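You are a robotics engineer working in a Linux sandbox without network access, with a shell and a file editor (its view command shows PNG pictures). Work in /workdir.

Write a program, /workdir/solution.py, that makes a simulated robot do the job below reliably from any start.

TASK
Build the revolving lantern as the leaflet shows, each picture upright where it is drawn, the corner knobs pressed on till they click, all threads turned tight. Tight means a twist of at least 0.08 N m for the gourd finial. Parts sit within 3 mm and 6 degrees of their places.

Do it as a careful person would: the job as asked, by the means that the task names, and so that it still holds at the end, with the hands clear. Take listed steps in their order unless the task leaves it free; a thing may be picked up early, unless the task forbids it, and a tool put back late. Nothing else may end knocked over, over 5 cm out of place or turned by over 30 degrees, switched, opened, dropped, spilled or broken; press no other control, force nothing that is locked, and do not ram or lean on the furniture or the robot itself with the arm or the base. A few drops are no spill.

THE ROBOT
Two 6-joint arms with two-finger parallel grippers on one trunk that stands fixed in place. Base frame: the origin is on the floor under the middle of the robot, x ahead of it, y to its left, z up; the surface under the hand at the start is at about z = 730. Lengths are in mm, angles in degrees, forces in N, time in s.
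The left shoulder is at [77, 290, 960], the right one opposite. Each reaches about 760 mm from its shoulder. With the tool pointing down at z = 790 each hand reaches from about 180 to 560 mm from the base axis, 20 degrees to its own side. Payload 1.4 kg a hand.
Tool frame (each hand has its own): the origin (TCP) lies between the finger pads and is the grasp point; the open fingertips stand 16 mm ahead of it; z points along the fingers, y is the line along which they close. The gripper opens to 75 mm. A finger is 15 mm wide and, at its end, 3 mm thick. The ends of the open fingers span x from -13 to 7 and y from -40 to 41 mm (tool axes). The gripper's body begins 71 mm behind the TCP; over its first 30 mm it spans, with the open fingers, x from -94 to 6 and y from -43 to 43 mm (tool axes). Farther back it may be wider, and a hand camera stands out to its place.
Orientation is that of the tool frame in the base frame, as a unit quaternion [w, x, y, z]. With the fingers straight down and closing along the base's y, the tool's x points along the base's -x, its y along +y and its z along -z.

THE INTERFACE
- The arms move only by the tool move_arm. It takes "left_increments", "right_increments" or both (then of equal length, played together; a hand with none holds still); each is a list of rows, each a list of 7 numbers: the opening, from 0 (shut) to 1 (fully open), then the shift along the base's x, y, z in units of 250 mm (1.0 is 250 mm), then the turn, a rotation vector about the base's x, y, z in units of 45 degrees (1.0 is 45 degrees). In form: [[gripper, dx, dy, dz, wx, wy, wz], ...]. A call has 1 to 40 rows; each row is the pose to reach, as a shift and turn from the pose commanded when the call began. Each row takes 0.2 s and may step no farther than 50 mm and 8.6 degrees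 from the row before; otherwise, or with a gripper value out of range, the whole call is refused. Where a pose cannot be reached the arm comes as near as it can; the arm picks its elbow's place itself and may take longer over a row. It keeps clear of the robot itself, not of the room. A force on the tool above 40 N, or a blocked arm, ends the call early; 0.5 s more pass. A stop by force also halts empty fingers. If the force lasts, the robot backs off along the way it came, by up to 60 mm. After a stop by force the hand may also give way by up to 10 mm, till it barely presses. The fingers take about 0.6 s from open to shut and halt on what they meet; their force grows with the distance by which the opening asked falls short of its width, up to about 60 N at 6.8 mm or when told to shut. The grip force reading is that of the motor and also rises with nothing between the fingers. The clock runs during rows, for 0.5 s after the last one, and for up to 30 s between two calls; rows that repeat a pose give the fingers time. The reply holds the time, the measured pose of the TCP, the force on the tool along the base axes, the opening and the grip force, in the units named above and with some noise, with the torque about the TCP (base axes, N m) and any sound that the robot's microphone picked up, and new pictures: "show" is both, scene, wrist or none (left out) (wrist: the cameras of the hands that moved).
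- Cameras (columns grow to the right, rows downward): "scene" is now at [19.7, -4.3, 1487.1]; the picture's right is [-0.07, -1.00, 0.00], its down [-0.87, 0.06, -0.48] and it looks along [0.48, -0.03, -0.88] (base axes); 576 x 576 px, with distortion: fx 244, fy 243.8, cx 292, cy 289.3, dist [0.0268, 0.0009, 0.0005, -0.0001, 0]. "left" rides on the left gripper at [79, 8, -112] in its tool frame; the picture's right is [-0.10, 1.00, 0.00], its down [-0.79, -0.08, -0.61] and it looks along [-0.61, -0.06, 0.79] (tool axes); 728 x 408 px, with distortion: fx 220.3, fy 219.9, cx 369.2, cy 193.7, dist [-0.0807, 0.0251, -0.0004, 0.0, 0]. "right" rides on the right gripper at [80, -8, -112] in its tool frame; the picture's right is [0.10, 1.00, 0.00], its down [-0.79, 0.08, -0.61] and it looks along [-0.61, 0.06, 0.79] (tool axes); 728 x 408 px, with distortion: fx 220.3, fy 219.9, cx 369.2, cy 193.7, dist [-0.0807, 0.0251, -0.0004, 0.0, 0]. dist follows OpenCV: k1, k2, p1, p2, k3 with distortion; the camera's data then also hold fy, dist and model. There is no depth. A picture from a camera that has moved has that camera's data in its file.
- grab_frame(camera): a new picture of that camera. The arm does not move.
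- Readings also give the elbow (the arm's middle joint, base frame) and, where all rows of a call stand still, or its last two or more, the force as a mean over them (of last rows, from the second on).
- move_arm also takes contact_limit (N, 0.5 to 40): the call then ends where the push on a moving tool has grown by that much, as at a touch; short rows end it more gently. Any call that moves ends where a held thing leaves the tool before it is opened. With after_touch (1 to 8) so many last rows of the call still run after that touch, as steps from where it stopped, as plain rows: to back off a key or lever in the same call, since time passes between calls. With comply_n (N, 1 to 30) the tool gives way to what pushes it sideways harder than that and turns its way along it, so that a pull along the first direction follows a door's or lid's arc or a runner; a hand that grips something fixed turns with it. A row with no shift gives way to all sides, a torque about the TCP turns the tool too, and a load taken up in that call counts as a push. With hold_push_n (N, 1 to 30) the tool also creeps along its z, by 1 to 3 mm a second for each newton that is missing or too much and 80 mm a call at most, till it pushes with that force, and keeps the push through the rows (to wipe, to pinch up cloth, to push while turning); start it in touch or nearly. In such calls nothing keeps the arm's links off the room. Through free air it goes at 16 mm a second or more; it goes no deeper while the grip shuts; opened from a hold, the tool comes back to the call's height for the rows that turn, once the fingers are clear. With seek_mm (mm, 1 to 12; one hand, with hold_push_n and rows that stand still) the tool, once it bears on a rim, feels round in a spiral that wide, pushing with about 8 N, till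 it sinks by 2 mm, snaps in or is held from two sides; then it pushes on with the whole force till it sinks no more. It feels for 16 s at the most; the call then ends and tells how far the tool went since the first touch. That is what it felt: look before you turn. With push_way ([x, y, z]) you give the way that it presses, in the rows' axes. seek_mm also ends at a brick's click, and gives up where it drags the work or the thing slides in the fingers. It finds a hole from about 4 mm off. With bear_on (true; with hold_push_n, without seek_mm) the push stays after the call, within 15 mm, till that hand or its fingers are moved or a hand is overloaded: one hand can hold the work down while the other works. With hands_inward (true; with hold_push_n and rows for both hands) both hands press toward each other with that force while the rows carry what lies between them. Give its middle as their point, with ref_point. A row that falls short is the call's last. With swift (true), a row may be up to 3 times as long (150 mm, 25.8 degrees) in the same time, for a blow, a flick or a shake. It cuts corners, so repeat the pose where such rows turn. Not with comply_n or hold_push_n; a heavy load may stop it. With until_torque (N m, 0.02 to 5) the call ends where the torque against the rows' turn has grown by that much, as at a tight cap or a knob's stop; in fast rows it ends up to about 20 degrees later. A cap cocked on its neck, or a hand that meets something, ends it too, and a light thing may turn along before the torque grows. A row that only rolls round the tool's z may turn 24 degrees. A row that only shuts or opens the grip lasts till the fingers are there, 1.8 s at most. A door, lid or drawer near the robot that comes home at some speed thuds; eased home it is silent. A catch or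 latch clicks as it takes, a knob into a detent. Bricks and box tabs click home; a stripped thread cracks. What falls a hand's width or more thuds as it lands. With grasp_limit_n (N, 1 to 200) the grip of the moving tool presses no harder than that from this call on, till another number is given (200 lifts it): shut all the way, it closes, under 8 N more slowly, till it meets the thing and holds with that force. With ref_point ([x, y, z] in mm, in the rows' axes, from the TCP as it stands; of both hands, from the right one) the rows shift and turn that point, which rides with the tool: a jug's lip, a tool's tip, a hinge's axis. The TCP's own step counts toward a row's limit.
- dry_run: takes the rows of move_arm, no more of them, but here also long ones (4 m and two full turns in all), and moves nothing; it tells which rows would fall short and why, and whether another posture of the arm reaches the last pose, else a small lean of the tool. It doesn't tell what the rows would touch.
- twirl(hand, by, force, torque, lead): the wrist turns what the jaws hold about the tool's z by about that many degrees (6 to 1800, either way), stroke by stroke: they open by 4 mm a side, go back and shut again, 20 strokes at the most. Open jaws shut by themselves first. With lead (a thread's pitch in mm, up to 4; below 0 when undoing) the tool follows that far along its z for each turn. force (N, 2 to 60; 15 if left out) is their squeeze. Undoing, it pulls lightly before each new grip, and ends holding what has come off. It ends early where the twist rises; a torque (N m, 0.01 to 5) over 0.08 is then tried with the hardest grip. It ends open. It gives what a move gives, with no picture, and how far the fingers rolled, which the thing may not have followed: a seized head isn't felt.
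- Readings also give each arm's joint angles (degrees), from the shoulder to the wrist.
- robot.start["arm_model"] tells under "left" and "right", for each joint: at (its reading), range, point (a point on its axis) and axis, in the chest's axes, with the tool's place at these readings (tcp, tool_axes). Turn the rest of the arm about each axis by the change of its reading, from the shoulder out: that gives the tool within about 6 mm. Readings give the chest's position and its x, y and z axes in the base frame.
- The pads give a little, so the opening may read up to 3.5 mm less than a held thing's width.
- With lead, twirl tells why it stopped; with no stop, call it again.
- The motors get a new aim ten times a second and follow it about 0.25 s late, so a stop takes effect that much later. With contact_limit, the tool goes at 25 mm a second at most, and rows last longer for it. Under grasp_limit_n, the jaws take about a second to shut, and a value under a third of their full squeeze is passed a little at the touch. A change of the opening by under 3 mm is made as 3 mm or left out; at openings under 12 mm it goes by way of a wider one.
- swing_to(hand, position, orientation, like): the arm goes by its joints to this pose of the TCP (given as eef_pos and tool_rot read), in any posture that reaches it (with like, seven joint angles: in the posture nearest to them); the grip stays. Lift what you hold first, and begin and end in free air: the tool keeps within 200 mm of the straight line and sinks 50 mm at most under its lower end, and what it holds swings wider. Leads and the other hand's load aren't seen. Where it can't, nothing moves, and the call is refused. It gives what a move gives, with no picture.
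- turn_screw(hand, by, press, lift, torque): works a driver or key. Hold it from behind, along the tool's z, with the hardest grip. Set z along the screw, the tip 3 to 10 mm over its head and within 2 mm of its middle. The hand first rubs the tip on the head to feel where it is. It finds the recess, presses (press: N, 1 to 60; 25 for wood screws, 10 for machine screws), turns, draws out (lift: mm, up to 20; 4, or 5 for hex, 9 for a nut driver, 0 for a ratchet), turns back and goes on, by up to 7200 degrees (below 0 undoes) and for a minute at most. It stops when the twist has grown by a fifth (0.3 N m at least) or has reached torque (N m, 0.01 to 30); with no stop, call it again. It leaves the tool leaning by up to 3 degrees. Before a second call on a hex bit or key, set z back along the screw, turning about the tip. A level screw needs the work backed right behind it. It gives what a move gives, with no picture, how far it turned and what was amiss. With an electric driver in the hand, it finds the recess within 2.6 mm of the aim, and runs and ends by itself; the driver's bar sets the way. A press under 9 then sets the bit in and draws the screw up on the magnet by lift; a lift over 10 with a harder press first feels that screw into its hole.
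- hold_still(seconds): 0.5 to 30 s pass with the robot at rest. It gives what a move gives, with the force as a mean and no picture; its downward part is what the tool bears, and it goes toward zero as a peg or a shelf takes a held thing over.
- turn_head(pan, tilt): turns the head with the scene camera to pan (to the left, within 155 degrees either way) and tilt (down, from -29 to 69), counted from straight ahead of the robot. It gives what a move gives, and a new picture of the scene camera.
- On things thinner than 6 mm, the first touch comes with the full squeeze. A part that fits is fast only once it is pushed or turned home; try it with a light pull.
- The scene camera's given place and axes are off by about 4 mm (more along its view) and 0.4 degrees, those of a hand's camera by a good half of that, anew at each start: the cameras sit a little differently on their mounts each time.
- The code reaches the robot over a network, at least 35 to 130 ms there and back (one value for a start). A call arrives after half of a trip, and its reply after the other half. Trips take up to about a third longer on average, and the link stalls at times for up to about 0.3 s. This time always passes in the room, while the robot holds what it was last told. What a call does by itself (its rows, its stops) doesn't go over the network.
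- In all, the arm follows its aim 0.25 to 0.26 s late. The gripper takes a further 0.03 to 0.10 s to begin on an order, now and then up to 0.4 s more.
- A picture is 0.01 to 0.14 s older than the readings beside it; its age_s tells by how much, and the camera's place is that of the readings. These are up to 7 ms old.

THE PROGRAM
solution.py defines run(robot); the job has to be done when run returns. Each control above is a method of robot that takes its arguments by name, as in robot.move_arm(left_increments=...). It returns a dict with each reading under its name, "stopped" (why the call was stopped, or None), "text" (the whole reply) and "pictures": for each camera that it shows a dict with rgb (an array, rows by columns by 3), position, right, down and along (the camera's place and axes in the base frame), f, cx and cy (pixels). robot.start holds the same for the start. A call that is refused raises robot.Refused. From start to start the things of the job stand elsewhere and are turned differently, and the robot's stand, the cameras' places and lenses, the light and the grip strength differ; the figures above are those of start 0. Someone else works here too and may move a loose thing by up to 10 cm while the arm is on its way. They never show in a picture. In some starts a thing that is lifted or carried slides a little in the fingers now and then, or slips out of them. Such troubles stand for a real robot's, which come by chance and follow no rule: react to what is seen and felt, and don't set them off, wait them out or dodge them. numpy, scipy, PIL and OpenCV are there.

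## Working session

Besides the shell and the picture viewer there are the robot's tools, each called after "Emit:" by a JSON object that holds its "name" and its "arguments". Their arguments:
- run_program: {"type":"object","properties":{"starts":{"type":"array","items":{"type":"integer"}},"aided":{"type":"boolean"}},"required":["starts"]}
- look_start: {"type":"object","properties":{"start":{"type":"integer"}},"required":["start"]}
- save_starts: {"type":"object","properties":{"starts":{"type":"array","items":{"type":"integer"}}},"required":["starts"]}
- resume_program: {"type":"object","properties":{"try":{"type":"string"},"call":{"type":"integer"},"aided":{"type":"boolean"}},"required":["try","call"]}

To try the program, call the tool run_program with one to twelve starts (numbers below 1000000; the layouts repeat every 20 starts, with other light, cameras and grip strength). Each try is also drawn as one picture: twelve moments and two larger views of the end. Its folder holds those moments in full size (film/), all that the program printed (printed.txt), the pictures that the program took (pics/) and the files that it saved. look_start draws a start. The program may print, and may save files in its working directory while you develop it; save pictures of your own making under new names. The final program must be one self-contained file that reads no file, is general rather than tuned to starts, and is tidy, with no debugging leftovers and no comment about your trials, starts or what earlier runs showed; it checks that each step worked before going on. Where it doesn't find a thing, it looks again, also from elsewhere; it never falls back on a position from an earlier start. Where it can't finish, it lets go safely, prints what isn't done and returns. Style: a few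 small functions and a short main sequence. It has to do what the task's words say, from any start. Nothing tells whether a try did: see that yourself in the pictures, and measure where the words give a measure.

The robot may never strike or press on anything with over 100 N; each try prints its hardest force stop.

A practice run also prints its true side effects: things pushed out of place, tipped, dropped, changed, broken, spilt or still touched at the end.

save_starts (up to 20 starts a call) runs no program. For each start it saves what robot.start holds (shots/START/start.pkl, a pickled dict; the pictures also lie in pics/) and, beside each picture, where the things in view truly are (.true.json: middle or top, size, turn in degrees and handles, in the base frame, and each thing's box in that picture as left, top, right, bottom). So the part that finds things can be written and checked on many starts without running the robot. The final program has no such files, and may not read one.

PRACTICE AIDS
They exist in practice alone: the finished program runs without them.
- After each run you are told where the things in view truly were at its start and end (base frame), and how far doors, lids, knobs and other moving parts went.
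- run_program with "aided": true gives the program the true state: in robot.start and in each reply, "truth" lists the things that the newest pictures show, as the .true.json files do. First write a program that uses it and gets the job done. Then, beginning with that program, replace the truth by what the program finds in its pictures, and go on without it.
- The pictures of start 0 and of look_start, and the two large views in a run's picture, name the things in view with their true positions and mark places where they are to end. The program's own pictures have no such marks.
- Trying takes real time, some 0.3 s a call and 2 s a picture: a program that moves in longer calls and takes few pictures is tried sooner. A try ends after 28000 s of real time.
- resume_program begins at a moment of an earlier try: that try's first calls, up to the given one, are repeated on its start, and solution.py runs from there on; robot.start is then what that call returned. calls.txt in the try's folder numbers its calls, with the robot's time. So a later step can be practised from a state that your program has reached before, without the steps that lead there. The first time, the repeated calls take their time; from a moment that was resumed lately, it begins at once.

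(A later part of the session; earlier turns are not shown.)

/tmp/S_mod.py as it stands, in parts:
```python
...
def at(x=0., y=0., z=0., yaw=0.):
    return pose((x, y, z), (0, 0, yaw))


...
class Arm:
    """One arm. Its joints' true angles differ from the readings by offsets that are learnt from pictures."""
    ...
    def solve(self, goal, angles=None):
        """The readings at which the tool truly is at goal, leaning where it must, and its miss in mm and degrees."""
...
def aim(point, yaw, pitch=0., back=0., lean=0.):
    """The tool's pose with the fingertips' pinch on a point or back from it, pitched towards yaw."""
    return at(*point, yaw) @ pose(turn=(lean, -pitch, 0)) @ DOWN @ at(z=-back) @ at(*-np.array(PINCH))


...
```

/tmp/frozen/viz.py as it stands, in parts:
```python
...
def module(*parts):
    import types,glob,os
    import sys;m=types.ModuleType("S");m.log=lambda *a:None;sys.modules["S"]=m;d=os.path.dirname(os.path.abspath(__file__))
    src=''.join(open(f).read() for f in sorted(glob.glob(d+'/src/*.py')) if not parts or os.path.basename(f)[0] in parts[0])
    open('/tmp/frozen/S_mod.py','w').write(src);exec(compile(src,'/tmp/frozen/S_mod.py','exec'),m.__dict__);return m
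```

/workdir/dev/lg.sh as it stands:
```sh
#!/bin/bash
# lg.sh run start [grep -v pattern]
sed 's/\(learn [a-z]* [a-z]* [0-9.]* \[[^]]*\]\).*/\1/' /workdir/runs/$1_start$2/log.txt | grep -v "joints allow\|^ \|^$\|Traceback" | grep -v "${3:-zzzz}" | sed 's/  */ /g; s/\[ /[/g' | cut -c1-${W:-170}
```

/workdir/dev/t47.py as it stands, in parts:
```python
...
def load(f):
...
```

View /tmp/a.png

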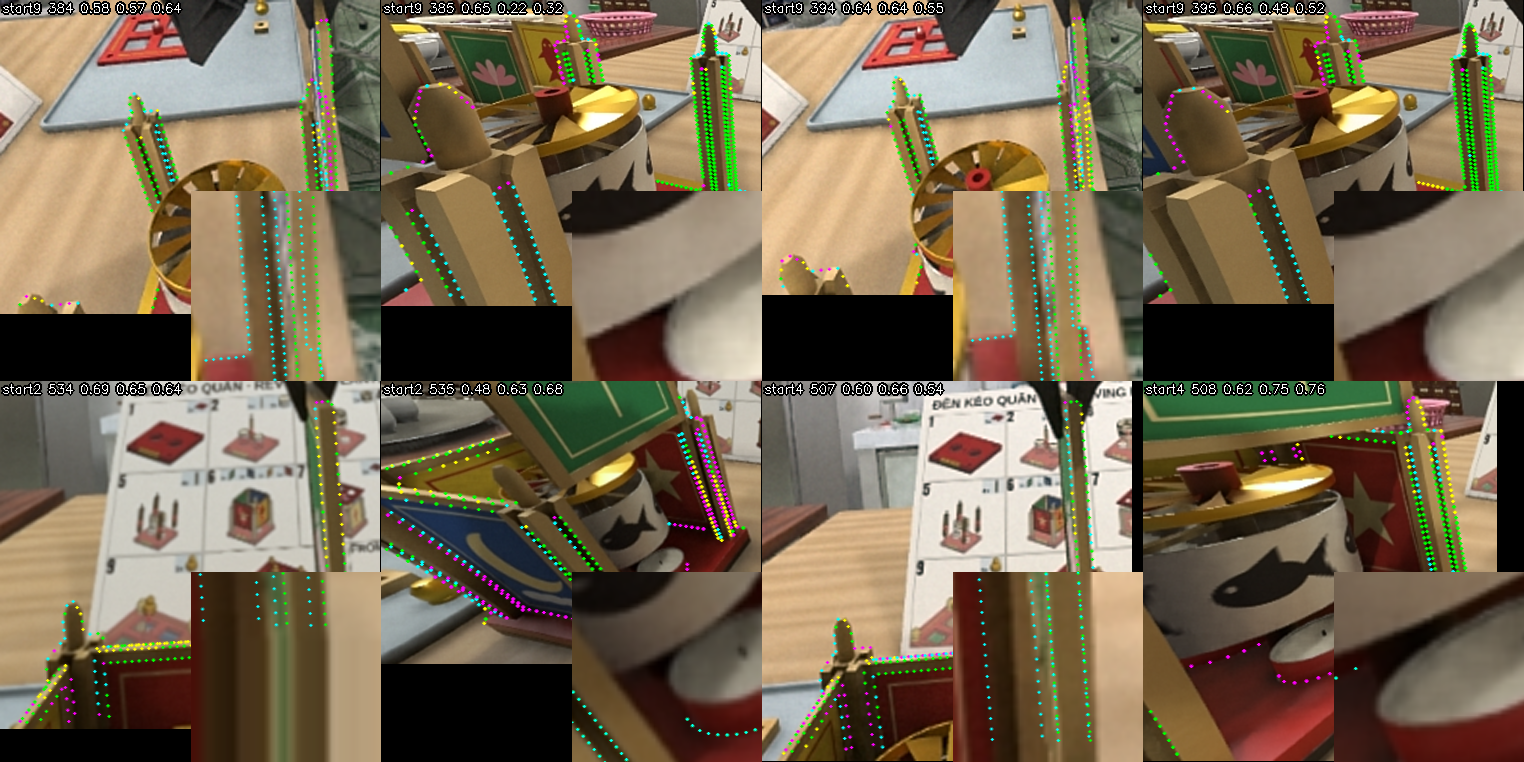

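```bash
cd /workdir/dev; cat > t53.py <<'E'
import viz,pickle,types,numpy as np
S=viz.module('abcdefgh');np.set_printoptions(precision=0,suppress=True,linewidth=200)
st=pickle.load(open('/workdir/shots/4/start.pkl','rb'));A=S.Arm(types.SimpleNamespace(start=st),'left');print(A.limits.T)
for site in (S.at(359,-87,754),S.at(345,-72,754),S.at(345,-72,754,-10)):
  for name,seat in (('lotus',S.at(0,-60)),('star',S.at(60,0,0,-90))):
    for along in (0,-20,-35):
        o=[]
        for pitch in (30,37,44,50,60):
            g=S.aim((along,0,113),0,pitch);a,m=A.solve(site@seat@S.at(z=156)@g);b,n=A.solve(site@seat@g,a)
            o.append(f'p{pitch} miss {m:.1f},{n:.1f} j2 {a[2]:.0f} j3 {a[3]:.0f} j4 {a[4]:.0f}')
        print(site[:2,3],name,along,' | '.join(o))
E
python3 t53.py; grep -h -A4 "===== lotus\|===== star" ../runs/038_start*/log.txt | grep plan | cut -c1-130; ./lg.sh 038 4 "learn\|swing\|stoop" | awk -F'[[|]' '$2>=490 && $2<=509' | grep TEXT | cut -c1-250
```

```text
[[-145.  -85.   22.  -85.    5. -115.]
 [ 170.  115.  172.   85.  175.  115.]]
[359. -87.] lotus 0 p30 miss 25.3,0.0 j2 22 j3 85 j4 124 | p37 miss 22.6,0.0 j2 22 j3 85 j4 131 | p44 miss 4.1,0.0 j2 22 j3 79 j4 129 | p50 miss 0.8,0.0 j2 22 j3 79 j4 135 | p60 miss 0.0,0.0 j2 49 j3 58 j4 144
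[359. -87.] lotus -20 p30 miss 16.1,0.0 j2 22 j3 85 j4 121 | p37 miss 13.0,0.0 j2 22 j3 85 j4 127 | p44 miss 3.1,0.0 j2 22 j3 82 j4 130 | p50 miss 0.0,0.0 j2 23 j3 82 j4 136 | p60 miss 0.0,0.0 j2 51 j3 61 j4 145
[359. -87.] lotus -35 p30 miss 10.6,0.0 j2 22 j3 85 j4 119 | p37 miss 7.1,0.0 j2 22 j3 85 j4 125 | p44 miss 3.5,0.0 j2 22 j3 85 j4 131 | p50 miss 0.0,0.0 j2 28 j3 81 j4 136 | p60 miss 0.0,0.0 j2 51 j3 63 j4 146
[359. -87.] star 0 p30 miss 22.8,0.0 j2 22 j3 85 j4 61 | p37 miss 1.5,0.0 j2 22 j3 79 j4 63 | p44 miss 0.0,0.0 j2 44 j3 64 j4 58 | p50 miss 0.0,0.0 j2 58 j3 52 j4 53 | p60 miss 0.0,0.0 j2 75 j3 33 j4 45
[359. -87.] star -20 p30 miss 9.2,0.0 j2 22 j3 85 j4 65 | p37 miss 0.0,0.0 j2 29 j3 79 j4 62 | p44 miss 0.0,0.0 j2 51 j3 63 j4 57 | p50 miss 0.0,0.0 j2 62 j3 52 j4 52 | p60 miss 0.0,0.0 j2 78 j3 34 j4 44
[359. -87.] star -35 p30 miss 3.3,0.0 j2 22 j3 85 j4 68 | p37 miss 0.0,0.0 j2 38 j3 76 j4 62 | p44 miss 0.0,0.0 j2 55 j3 62 j4 56 | p50 miss 0.0,0.0 j2 65 j3 52 j4 51 | p60 miss 0.0,0.0 j2 81 j3 35 j4 43
[345. -72.] lotus 0 p30 miss 9.8,0.0 j2 22 j3 85 j4 118 | p37 miss 6.1,0.0 j2 22 j3 85 j4 124 | p44 miss 0.7,0.0 j2 22 j3 84 j4 129 | p50 miss 0.0,0.0 j2 39 j3 73 j4 135 | p60 miss 0.0,0.0 j2 58 j3 56 j4 145
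[345. -72.] lotus -20 p30 miss 7.2,0.0 j2 24 j3 85 j4 117 | p37 miss 7.0,0.0 j2 22 j3 85 j4 121 | p44 miss 0.1,0.0 j2 26 j3 85 j4 130 | p50 miss 0.0,0.0 j2 42 j3 74 j4 136 | p60 miss 0.0,0.0 j2 59 j3 59 j4 146
[345. -72.] lotus -35 p30 miss 6.6,0.0 j2 28 j3 85 j4 117 | p37 miss 3.2,0.0 j2 28 j3 85 j4 124 | p44 miss 0.0,0.0 j2 30 j3 85 j4 131 | p50 miss 0.0,0.0 j2 44 j3 75 j4 137 | p60 miss 0.0,0.0 j2 60 j3 61 j4 147
[345. -72.] star 0 p30 miss 4.5,0.0 j2 22 j3 85 j4 67 | p37 miss 0.0,0.0 j2 38 j3 74 j4 63 | p44 miss 0.0,0.0 j2 55 j3 60 j4 58 | p50 miss 0.0,0.0 j2 67 j3 49 j4 53 | p60 miss 0.0,0.0 j2 82 j3 32 j4 45
[345. -72.] star -20 p30 miss 0.9,0.0 j2 26 j3 85 j4 68 | p37 miss 0.0,0.0 j2 46 j3 72 j4 62 | p44 miss 0.0,0.0 j2 60 j3 59 j4 57 | p50 miss 0.0,0.0 j2 70 j3 50 j4 52 | p60 miss 0.0,0.0 j2 85 j3 33 j4 43
[345. -72.] star -35 p30 miss 0.0,0.0 j2 32 j3 84 j4 67 | p37 miss 0.0,0.0 j2 51 j3 70 j4 62 | p44 miss 0.0,0.0 j2 64 j3 59 j4 56 | p50 miss 0.0,0.0 j2 73 j3 50 j4 51 | p60 miss 0.0,0.0 j2 86 j3 34 j4 42
[345. -72.] lotus 0 p30 miss 6.5,0.0 j2 22 j3 85 j4 115 | p37 miss 0.0,0.0 j2 22 j3 84 j4 119 | p44 miss 0.0,0.0 j2 47 j3 67 j4 125 | p50 miss 0.0,0.0 j2 59 j3 56 j4 130 | p60 miss 0.0,0.0 j2 75 j3 38 j4 139
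[345. -72.] lotus -20 p30 miss 8.7,0.0 j2 22 j3 85 j4 111 | p37 miss 0.0,0.0 j2 36 j3 79 j4 120 | p44 miss 0.0,0.0 j2 52 j3 66 j4 126 | p50 miss 0.0,0.0 j2 63 j3 56 j4 131 | p60 miss 0.0,0.0 j2 78 j3 40 j4 140
[345. -72.] lotus -35 p30 miss 2.1,0.0 j2 30 j3 85 j4 114 | p37 miss 0.0,0.0 j2 41 j3 77 j4 120 | p44 miss 0.0,0.0 j2 55 j3 66 j4 127 | p50 miss 0.0,0.0 j2 65 j3 57 j4 132 | p60 miss 0.0,0.0 j2 79 j3 42 j4 141
[345. -72.] star 0 p30 miss 8.2,0.0 j2 22 j3 85 j4 64 | p37 miss 4.6,0.0 j2 22 j3 85 j4 58 | p44 miss 0.0,0.0 j2 37 j3 74 j4 53 | p50 miss 0.0,0.0 j2 51 j3 63 j4 47 | p60 miss 0.0,0.0 j2 68 j3 46 j4 38
[345. -72.] star -20 p30 miss 8.1,0.0 j2 22 j3 85 j4 67 | p37 miss 0.9,0.0 j2 26 j3 85 j4 58 | p44 miss 0.0,0.0 j2 43 j3 73 j4 52 | p50 miss 0.0,0.0 j2 55 j3 64 j4 46 | p60 miss 0.0,0.0 j2 70 j3 48 j4 37
[345. -72.] star -35 p30 miss 4.2,0.0 j2 29 j3 85 j4 64 | p37 miss 0.3,0.0 j2 29 j3 85 j4 58 | p44 miss 0.0,0.0 j2 46 j3 73 j4 51 | p50 miss 0.0,0.0 j2 57 j3 65 j4 45 | p60 miss 0.0,0.0 j2 71 j3 50 j4 36
[418|814] plan 28 pitch 44 [  7.19   0.   120.86] yaws 88 -90 [ 10.25  10.72 125.97  53.62 131.27  99.35]
[456|900] plan 49 pitch 50 [  6.39   0.   120.32] yaws 92 0 [  9.65  28.69 104.01  64.1  136.04 106.72]
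[451|885] plan 39 pitch 50 [  6.39   0.   120.32] yaws 87 -90 [ -1.59  31.96  97.77  44.36 140.96  80.01]
[484|962] plan 41 pitch 50 [  6.39   0.   120.32] yaws 91 0 [ -1.93  51.09  64.61  63.6  140.88  86.79]
[457|883] plan 17 pitch 37 [  8.18   0.   121.39] yaws 90 -90 [ -8.63   8.63 124.6   36.51 126.01  78.43]
[489|958] plan 28 pitch 44 [ -4.81   0.   120.86] yaws 94 0 [ -3.21  26.51 102.98  48.71 133.53  91.25]
[473|903] plan 29 pitch 44 [  7.19   0.   120.86] yaws -90 -90 [  -8.86   17.86  115.98   55.85   44.83 -104.25]
[507|982] plan 45 pitch 50 [  6.39   0.   120.32] yaws -86 0 [ -10.92   31.59   98.21   58.91   38.41 -101.82]
[452|861] plan 29 pitch 44 [  7.19   0.   120.86] yaws -89 -90 [  0.68  16.56 117.68  45.71  46.22 -86.6 ]
[492|952] plan 160 pitch 50 [ -5.61   0.   120.32] yaws -85 0 [ -4.98  30.23 100.33  50.33  40.01 -87.77]
[545|1047] plan 53 pitch 50 [  6.39   0.   120.32] yaws 90 -90 [ 10.16  43.56  78.69  72.65 139.79 101.92]
[549|1057] plan 42 pitch 50 [  6.39   0.   120.32] yaws 84 -90 [  9.66  40.21  84.57  63.73 140.36  91.73]
[585|1136] plan 124 pitch 50 [  6.39   0.   120.32] yaws 90 0 [  8.52  61.24  46.45  85.   139.77  99.05]
[460|891] plan 34 pitch 37 [ -3.82   0.   121.39] yaws -89 -90 [  -8.89   -4.01  138.28   52.1    53.99 -101.63]
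[500|983] plan 46 pitch 50 [  6.39   0.   120.32] yaws -85 0 [ -13.27   14.01  124.16   51.84   40.92 -103.58]
[657|1279] plan 25 pitch 44 [  7.19   0.   120.86] yaws -89 -90 [ -4.63  26.58 103.06  54.79  46.11 -93.25]
[692|1357] plan 37 pitch 50 [  6.39   0.   120.32] yaws -85 0 [ -7.39  40.84  82.87  59.54  39.82 -90.87]
[492|952] TEXT dry_run left hand would fall short: row 7 (row 7: the arm would meet the other arm; short by 156.0 mm and 1.0 degrees; another posture of the arm reaches t
```

```bash
cd /workdir/dev; ls; wc -l src/*; cat build.sh; cat resume.sh
```

```text
build.sh
calib.pkl
calib1.0.pkl
calib1.6.pkl
calib2.2.pkl
cam.py
cat.py
cmp.py
devhook.py
fake.py
fits.pkl
fits.py
jobs.py
kin.py
lg.sh
lib0.py
meas.py
mont.py
mv.py
plot.py
reach.py
resume.sh
sm.sh
src
src_old1
src_old2
src_old3
src_old4
src_old5
st.py
state.sh
t1.py
t10.py
t11.py
t12.py
t13.py
t14.py
t15.py
t16.py
t17.py
t18.py
t19.py
t2.py
t20.py
t21.py
t22.py
t23.py
t24.py
t25.py
t26.py
t27.py
t28.py
t29.py
t3.py
t30.py
t31.py
t32.py
t33.py
t34.py
t35.py
t36.py
t37.py
t38.py
t39.py
t4.py
t40.py
t41.py
t42.py
t43.py
t44.py
t45.py
t46.py
t47.py
t48.py
t49.py
t5.py
t50.py
t51.py
t52.py
t53.py
t6.py
t7.py
t8.py
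t9.py
tr.py
viz.py
x1.py
x10.py
x11.py
x12.py
x13.py
x2.py
x3.py
x4.py
x5.py
x6.py
x7.py
x8.py
x9.py
xlib.py
xsurvey.py
xtruth.py
  112 src/a_geom.py
  340 src/b_see.py
   49 src/c_parts.py
  362 src/d_arm.py
  110 src/e_hand.py
  184 src/f_bench.py
  267 src/g_steps.py
  169 src/h_main.py
 1593 total
#!/bin/bash
# build.sh parts-glob "main.py ..." [watchdog seconds]
cd /workdir/dev; { cat src/$1*.py; [ -n "$2" ] && cat $2; echo; echo "WATCH = ${3:-900}"; cat devhook.py; } > ../solution.py; python3 -m py_compile ../solution.py
#!/bin/bash
# resume.sh RUN_startS CALL COUNT "extra.py ..." : builds a solution that does COUNT steps from a saved state
cd /workdir/dev; python3 - "$@" <<'P' > /tmp/xresume.py
import sys,base64,zlib
print(f"\nSTATE = {base64.b64encode(zlib.compress(open(f'/workdir/runs/{sys.argv[1]}/state{sys.argv[2]}.pkl','rb').read()))!r}")
print(f"""def run(robot):
    bench, steps = _restore(robot)
    for _ in range(min({sys.argv[3]}, len(steps))):
        install(bench, steps); steps.pop(0)
    bench.park()
""")
P
./build.sh '[a-h]' "/tmp/xresume.py $4" 2400
```

```bash
cd /workdir/dev/src; cat a_geom.py b_see.py
```

```text
import contextlib
import dataclasses
import functools
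import itertools

import cv2
import numpy as np
from scipy.linalg import block_diag
from scipy.spatial import ConvexHull
from scipy.spatial.transform import Rotation


# ---------------------------------------------------------------- poses (4 x 4, mm and degrees)

def pose(place=(0, 0, 0), turn=(0, 0, 0)):
    """A pose from a position and a rotation vector."""
    out = np.eye(4)
    out[:3, :3] = cv2.Rodrigues(np.radians(np.array(turn, float)))[0]
    out[:3, 3] = place
    return out


def at(x=0., y=0., z=0., yaw=0.):
    return pose((x, y, z), (0, 0, yaw))


def inv(frame):
    out = np.eye(4)
    out[:3, :3] = frame[:3, :3].T
    out[:3, 3] = -frame[:3, 3] @ frame[:3, :3]
    return out


def carry(frame, points):
    return np.asarray(points, float) @ frame[:3, :3].T + frame[:3, 3]


def turn_of(frame):
    return Rotation.from_matrix(frame[:3, :3]).as_rotvec(degrees=True)


def yaw_of(frame):
    return np.degrees(np.arctan2(frame[1, 0], frame[0, 0]))


def wrap(angle, period=360):
    return (angle + period / 2) % period - period / 2


def norm(vectors):
    return np.linalg.norm(vectors, axis=-1)


def unit(vectors):
    return vectors / (norm(vectors)[..., None] + 1e-12)


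# ---------------------------------------------------------------- solids

class Piece:
    """A convex solid."""

    def __init__(self, corners):
        self.corners = np.array(corners, float)
        hull = ConvexHull(self.corners)
        self.planes, self.faces = np.unique(hull.equations.round(6), axis=0), self.corners[hull.simplices]

    def outline(self, eye):
        """The closed chain of corners that bounds the solid as seen from eye."""
        rays = self.corners - eye
        ahead = unit(unit(rays).mean(0))
        across = unit(np.cross(ahead, (.36, .48, .8)))
        flat = rays @ np.c_[across, np.cross(ahead, across)] / np.maximum(rays @ ahead, 1e-3)[:, None]
        return self.corners[cv2.convexHull(flat.astype('f4'), returnPoints=False, clockwise=True)[:, 0]]

    def blocks(self, eye, points, reach):
        """Whether the sight lines to the points, taken reach times as long, pass through it."""
        start = self.planes[:, :3] @ eye + self.planes[:, 3]
        slope = (points - eye) @ self.planes[:, :3].T
        slope[np.abs(slope) < 1e-9] = 1e-9
        cross = -start / slope
        enter = np.where(slope < 0, cross, 0).max(1)
        return enter < np.where(slope > 0, cross, reach).min(1).clip(max=reach)

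    def cloud(self):
        """Points spread over its surface, about 6 mm apart."""
        count = int(np.ptp(self.corners, axis=0).max() / 6) + 1
        shares = np.array([(a, b, count - a - b) for a in range(count + 1) for b in range(count + 1 - a)]) / count
        points = (shares @ self.faces).reshape(-1, 3)
        return points[np.unique((points / 6).round(), axis=0, return_index=True)[1]]

    def gap(self, points):
        return (points @ self.planes[:, :3].T + self.planes[:, 3]).max(-1)


def ring(radius, z, x=0., y=0., count=32):
    angle = np.arange(count) * 2 * np.pi / count
    return np.c_[x + radius * np.cos(angle), y + radius * np.sin(angle), np.full(count, z)]


def oblong(half_x, half_y, z, x=0., y=0.):
    return np.array([(x + a * half_x, y + b * half_y, z) for a, b in ((1, 1), (-1, 1), (-1, -1), (1, -1))], float)


def turned(*profile, count=32):
    """A solid of revolution from (radius, z) pairs."""
    return Piece(np.vstack([ring(radius, z, count=count) for radius, z in profile]))


def block(half_x, half_y, low, high, x=0., y=0.):
    return Piece(np.vstack([oblong(half_x, half_y, z, x, y) for z in (low, high)]))


# ---------------------------------------------------------------- pictures

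def soft(value, low, high):
    return np.clip((value - low) / (high - low), 0, 1)


def red(rgb):
    r, g, b = np.moveaxis(rgb, -1, 0)
    return soft((r + b - 2 * g) / (r + g + b + 60), .01, .14) * soft((r - g) / (r + g + 40), .02, .12)


def lacquer(rgb):
    """Red paint in the light, against other colours and against the dark of a hole or a side."""
    return red(rgb) * soft(rgb[..., 0], 25, 130)


def yellow(rgb):
    r, g, b = np.moveaxis(rgb, -1, 0)
    return soft((np.minimum(r, g) - b) / (g + b + 30), .02, .18)


def gold(rgb):
    r, g, b = np.moveaxis(rgb, -1, 0)
    return soft((np.minimum(r, g) - b) / (g + b + 30), .1, .5)


def wood(rgb):
    r, g, b = np.moveaxis(rgb, -1, 0)
    return yellow(rgb) * (1 - soft((np.minimum(r, g) - b) / (g + b + 30), .36, .52))


def green(rgb):
    r, g, b = np.moveaxis(rgb, -1, 0)
    return soft((g - np.maximum(r, b)) / (g + r + 30), -.02, .16)


def blue(rgb):
    r, g, b = np.moveaxis(rgb, -1, 0)
    return soft((b - r) / (b + r + 30), .05, .3)


def pale(rgb):
    return 1 - soft(np.ptp(rgb, axis=-1) / (rgb.max(-1) + 30), .2, .35)


def dark(rgb):
    return -bright(rgb)


def bright(rgb):
    return np.log(rgb.sum(-1) + 30)


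def look_up(image, pixels):
    grid = np.clip(pixels, -9, 2000).astype('f4').reshape(len(pixels), -1, 2)
    found = cv2.remap(image, grid, None, cv2.INTER_LINEAR, borderMode=cv2.BORDER_REPLICATE)
    return found.reshape(pixels.shape[:-1] + image.shape[2:])


def colour_cast(data):
    """A camera's colour cast, from the dark greys in a picture, which are mostly the robot's own."""
    pixels = np.asarray(data['rgb'], 'f4')[::2, ::2].reshape(-1, 3) + .5
    pixels = pixels[(pixels[:, 1] > 20) & (pixels[:, 1] < 80)]
    hues, middle = np.log(pixels / pixels[:, 1:2]), np.zeros(3, 'f4')
    for width in (.25, .15, .1, .08, .06):
        middle = np.median(hues[np.abs(hues - middle).max(1) < width], 0)
    return np.exp(middle) / np.float32((1, 1, .98))


class Picture:
    """One picture with its lens; points are given in the camera's frame."""

    def __init__(self, data, cast=1):
        self.rgb, self.levels = np.asarray(data['rgb'], 'f4') / cast, {}
        self.focal = np.array([data['f'], data.get('fy', data['f'])])
        self.middle = np.array([data['cx'], data['cy']])
        self.dist = np.array(data.get('dist', np.zeros(5)), float)
        self.size = np.array(self.rgb.shape[1::-1])
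        self.free = np.ones(self.rgb.shape[:2], 'f4')
        self.eye = pose(data['position'])
        self.eye[:3, :3] = Rotation.from_matrix(np.c_[data['right'], data['down'], data['along']]).as_matrix()

    def pixels(self, points):
        flat = points[..., :2] / np.maximum(points[..., 2:], 1.)
        x, y = np.moveaxis(flat, -1, 0)
        r2 = x * x + y * y
        k1, k2, p1, p2, _ = self.dist
        skew = np.stack([2 * p1 * x * y + p2 * (r2 + 2 * x * x), p1 * (r2 + 2 * y * y) + 2 * p2 * x * y], -1)
        return (flat * (1 + k1 * r2 + k2 * r2 * r2)[..., None] + skew) * self.focal + self.middle

    def rays(self, pixels):
        lens = np.array([[self.focal[0], 0, self.middle[0]], [0, self.focal[1], self.middle[1]], [0, 0, 1]])
        flat = cv2.undistortPointsIter(np.array(pixels, float).reshape(-1, 1, 2), lens, self.dist, None, None,
                                       (cv2.TERM_CRITERIA_COUNT, 30, 0))[:, 0]
        return np.c_[flat, np.ones(len(flat))]

    def shows(self, pixels, margin=3):
        return ((pixels > margin) & (pixels < self.size - 1 - margin)).all(-1)

    def colours(self, pixels):
        return look_up(self.rgb, pixels)

    def level(self, pixels, tint, blur):
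        if (tint, blur) not in self.levels:
            self.levels[tint, blur] = cv2.GaussianBlur(tint(self.rgb).astype('f4'), (0, 0), blur)
        return look_up(self.levels[tint, blur], pixels)

    def claim(self, shape, frame):
        """Marks the pixels of a thing that has been found, so that they count for no other."""
        for piece in shape.pieces:
            points = carry(inv(self.eye) @ frame, np.vstack([piece.corners, piece.cloud]))
            points = points[unit(points)[:, 2] > .35]
            if len(points):
                cv2.fillConvexPoly(self.free, cv2.convexHull(self.pixels(points).round().astype('i4')), 0.)

    def edges(self, pixels, outward, tint, width):
        """How far outward each pixel's edge lies, where the tint falls off, and how clear it is."""
        steps = np.arange(-width - 1.5, width + 1.6, .5)
        level = tint(self.colours(pixels[:, None] + outward[:, None] * steps[:, None]))
        fall = level[:, :-6] + level[:, 1:-5] + level[:, 2:-4] - level[:, 4:-2] - level[:, 5:-1] - level[:, 6:]
        best = (fall * (1 - .3 * (steps[3:-3] / width) ** 2)).argmax(1)
        shift, clear = steps[3:-3][best], fall[np.arange(len(best)), best] / 3
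        near = np.arange(-2, 2.1, .5)
        for _ in range(2):
            rgb = self.colours(pixels[:, None] + outward[:, None] * (shift[:, None] + near)[..., None])
            contrast = rgb[:, 0] - rgb[:, -1]
            share = ((rgb - rgb[:, -1:]) * contrast[:, None]).sum(-1) / (contrast ** 2).sum(-1).clip(1)[:, None]
            shift = shift + np.clip(share.clip(0, 1).sum(1) * .5 - 2.25, -.75, .75)
        return shift, soft(clear, .1, .4) * soft(norm(contrast), 8, 30)


class Shape:
    """A body of convex pieces, and flat marks on it: loops with the tint inside if counterclockwise from above.

    Both are given with the tint that sets them off, or pieces with None if their outline is not to be looked for.
    """

    def __init__(self, solids, marks=()):
        self.solids, self.marks = list(solids), list(marks)
        self.pieces = [piece for piece, _ in solids]

    def __add__(self, other):
        return Shape(self.solids + other.solids, self.marks + other.marks)

    def moved(self, frame, traced=True):
        return Shape([(Piece(carry(frame, piece.corners)), tint if traced else None) for piece, tint in self.solids],
                     [(carry(frame, loop), tint) for loop, tint in self.marks if traced])

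    def cloud(self):
        return np.vstack([piece.cloud for piece in self.pieces])

    def samples(self, picture, frame, covers=(), spacing=3.):
        """Visible points on its edges, their directions and tints; frame and covers are in the camera's frame."""
        eye = inv(frame)[:3, 3]
        loops = [(piece.outline(eye), tint, piece) for piece, tint in self.solids if tint]
        loops += [(loop, tint, None) for loop, tint in self.marks
                  if abs(unit(np.cross(loop[1] - loop[0], loop[2] - loop[1])) @ unit(loop.mean(0) - eye)) > .2]
        points, ways, tints = [np.zeros((0, 3))], [np.zeros((0, 3))], []
        for loop, tint, own in loops:
            sides = np.roll(loop, -1, 0) - loop
            sight = loop + sides / 2 - eye
            length = norm(np.cross(sides, unit(sight))) / norm(sight) * picture.focal[0]
            ends = np.r_[0, np.cumsum(length)]
            count = int(np.clip(ends[-1] / spacing, 10, 240))
            along = (np.arange(count) + .5) * ends[-1] / count
            side = np.searchsorted(ends, along) - 1
            point = loop[side] + sides[side] * ((along - ends[side]) / length[side])[:, None]
            way = unit(sides[side])
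            outside = point + unit(np.cross(point - eye, way)) * .004 * norm(point - eye)[:, None]
            seen = np.ones(count, bool)
            for piece in self.pieces:
                if piece is not own:
                    seen &= ~(piece.blocks(eye, outside, 9.) if own else piece.blocks(eye, point, .995))
            points.append(point[seen])
            ways.append(way[seen])
            tints += [tint] * seen.sum()
        points, ways, tints = np.vstack(points), np.vstack(ways), np.array(tints, object)
        ahead = carry(frame, points)
        seen = picture.shows(picture.pixels(ahead)) & (ahead[:, 2] > 10)
        seen &= ~hidden(ahead, covers)
        return points[seen], ways[seen], tints[seen]


def seen_from(frame, bodies):
    """Shapes with their frames, given in another frame."""
    return [(shape, frame @ place) for shape, place in bodies]


def hidden(points, covers, margin=.008):
    """Which points (camera frame) lie behind, or within an angle of, the covers: (shape, frame) pairs."""
    out = np.zeros(len(points), bool)
    nudges = margin * np.array([(1, 0, 0), (-1, 0, 0), (0, 1, 0), (0, -1, 0)])
    spread = (points + nudges[:, None] * points[:, 2:]).reshape(-1, 3)
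    for shape, frame in covers:
        back = inv(frame)
        local = carry(back, spread)
        for piece in shape.pieces:
            out |= piece.blocks(back[:3, 3], local, .995).reshape(4, -1).any(0)
    return out


def normals(picture, frame, points, ways):
    pixels = picture.pixels(carry(frame, points))
    way = unit(picture.pixels(carry(frame, points + .1 * ways)) - pixels)
    return pixels, np.c_[-way[:, 1], way[:, 0]]


def worth(picture, shape, frame, way, covers):
    """How much a picture would tell of a shape's shift along a way; all is given in the camera's frame."""
    points, ways, _ = shape.samples(picture, frame, covers)
    pixels, outward = normals(picture, frame, points, ways)
    return (((picture.pixels(carry(frame, points) + way) - pixels) * outward).sum(-1) ** 2).sum()


def rarity(outward):
    """Weights under which edges of a rare direction, such as a rod's ends, are not outvoted by the others."""
    weights = ((outward @ outward.T) ** 8).sum(1) ** -.6
    return weights / weights.sum()


def fit(picture, shape, place, spread, start, covers=(), widths=(4, 3, 2, 1.5)):
    """Fits unknowns of covariance spread so that the shape's edges meet those in the picture.

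    place(unknowns) is the shape's frame in the camera's. Blur may shift all edges of a tint a little in or out.
    Returns the unknowns, their covariance and the share of the edges that was found.
    """
    points, ways, tints = shape.samples(picture, place(start), covers)
    if len(points) < 8:
        return start, spread, 0.
    count, kinds = len(start), list(dict.fromkeys(tints))
    swell = np.array([tints == tint for tint in kinds], float).T
    prior = block_diag(np.linalg.inv(spread), np.eye(len(kinds)) / .25 ** 2)
    x = np.r_[start, np.zeros(len(kinds))]
    for width in widths:
        pixels, outward = normals(picture, place(x[:count]), points, ways)
        shift, weight = np.zeros(len(pixels)), np.zeros(len(pixels))
        for tint in kinds:
            these = tints == tint
            shift[these], weight[these] = picture.edges(pixels[these], outward[these], tint, width)
        shift -= swell @ x[count:]
        nudged = np.array([picture.pixels(carry(place(x[:count] + step), points)) for step in .01 * np.eye(count)])
        slopes = np.c_[((nudged - pixels) * outward).sum(-1).T / .01, swell]
        step = np.zeros(len(x))
        for scale in np.geomspace(width / 2, width / 5, 4):
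            trust = weight / (1 + ((shift - slopes @ step) / scale) ** 2) / max(scale, .6) ** 2
            information = prior + slopes.T @ (slopes * trust[:, None])
            step = np.linalg.solve(information, slopes.T @ (trust * shift) - prior @ x)
        x = x + step
    share = rarity(outward) @ ((np.abs(shift - slopes @ step) < .8) & (weight > .25))
    return x[:count], np.linalg.inv(information)[:count, :count], share


def search(picture, shape, frames, covers=(), reach=2.5):
    """How well the shape matches the picture in each of many frames near to the first."""
    points, ways, tints = shape.samples(picture, frames[0], covers, spacing=6.)
    if not len(points):
        return np.zeros(len(frames))
    turns, places = frames[:, :3, :3].transpose(0, 2, 1), frames[:, None, :3, 3]
    pixels = picture.pixels(points @ turns + places)
    way = unit(picture.pixels((points + .1 * ways) @ turns + places) - pixels)
    outward = np.stack([-way[..., 1], way[..., 0]], -1) * reach
    score, weights = np.zeros(len(frames)), rarity(outward[0] / reach)
    for tint in set(tints):
        these = tints == tint
        inner, outer = (picture.level(pixels[:, these] + side * outward[:, these], tint, reach / 2) for side in (-1, 1))
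        counts = picture.shows(pixels[:, these]) * look_up(picture.free, pixels[:, these] - outward[:, these])
        score += ((inner - outer).clip(-.3, .6) * counts) @ weights[these]
    return score


def poses(twists):
    """Many poses at once, from rows of a shift and a rotation vector."""
    out = np.tile(np.eye(4), (len(twists), 1, 1))
    out[:, :3, :3], out[:, :3, 3] = Rotation.from_rotvec(twists[:, 3:], degrees=True).as_matrix(), twists[:, :3]
    return out


def find(picture, shape, place, spread, covers=()):
    """Like fit, for one shape, but first tries many values of the unknowns."""
    frame = place(np.zeros(len(spread)))
    nudged = [inv(frame) @ place(step) for step in .1 * np.eye(len(spread))]
    slopes = np.array([np.r_[change[:3, 3], turn_of(change)] for change in nudged]) / .1
    draws = np.random.default_rng(0).normal(size=(1500, len(spread))) @ np.linalg.cholesky(spread).T
    draws[0], best = 0, np.zeros(len(spread))
    for scale, reach in ((1.2, 3.), (.3, 2.)):
        trials = best + scale * draws
        best = trials[search(picture, shape, frame @ poses(trials @ slopes), covers, reach).argmax()]
    found = fit(picture, shape, place, spread, best, covers)
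    for scale in (.1, .2, .3, .45, .6):
        if found[2] < .88:
            trials = found[0] + scale * draws[1:]
            start = trials[search(picture, shape, frame @ poses(trials @ slopes), covers, 1.2).argmax()]
            again = fit(picture, shape, place, spread, start, covers, (2.5, 2, 1.5, 1.5))
            found = again if again[2] > found[2] + .04 else found
    return found


def sharpen(picture, shape, frame):
    """The best score of an upright shape near a frame, and the frame that gives it."""
    trials = frame @ poses(np.random.default_rng(0).uniform(-1, 1, (400, 6)) * (6, 6, 0, 0, 0, 7))
    scores = search(picture, shape, inv(picture.eye) @ trials, reach=1.2)
    return scores.max(), trials[scores.argmax()]


def hunt(picture, shape, tint, period, spots, count):
    """Tries an upright shape on the spots where its tint shows. Returns the best distinct scores and frames."""
    back, step = inv(picture.eye), min(period, 15)
    ahead = carry(back, spots + shape.cloud.mean(0))
    pixels = picture.pixels(ahead)
    spots = spots[(ahead[:, 2] > 80) & picture.shows(pixels) & (picture.level(pixels, tint, 3.) * look_up(picture.free, pixels) > .15)]
    tiles, scores, frames, found = spots[:, :2] // 120, [np.zeros(0)], [np.zeros((0, 4, 4))], []
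    for tile in np.unique(tiles, axis=0):
        near = spots[(tiles == tile).all(1)]
        near = near[norm(near - near.mean(0)).argsort()]
        for yaw in np.arange(0, period, step / 2 if period > 90 else step):
            frames.append(poses(np.c_[near, np.tile((0, 0, yaw), (len(near), 1))]))
            scores.append(search(picture, shape, back @ frames[-1], reach=2.))
    scores, frames = np.hstack(scores), np.vstack(frames)
    while len(scores) and len(found) < count:
        found.append(sharpen(picture, shape, frames[scores.argmax()]))
        apart = norm(frames[:, :2, 3] - found[-1][1][:2, 3]) > 25
        scores, frames = scores[apart], frames[apart]
    return sorted(found, key=lambda entry: -entry[0])


def confirm(pictures, shape, frame):
    """How much all the pictures speak for an upright shape near a frame, and the frame that they agree on."""
    merit, frames, weights = 0, [], []
    for picture in pictures:
        pixels = picture.pixels(carry(inv(picture.eye) @ frame, shape.cloud))
        inside = picture.shows(pixels)
        score, best = sharpen(picture, shape, frame)
        merit += score * inside.mean() - .1 * (inside * look_up(picture.free, pixels)).mean()
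        frames.append(best)
        weights.append(max(score * inside.mean(), .01) ** 3)
    place = np.average([best[:3, 3] for best in frames], 0, weights)
    return merit, at(*place, yaw_of(frames[np.argmax(weights)]))
```

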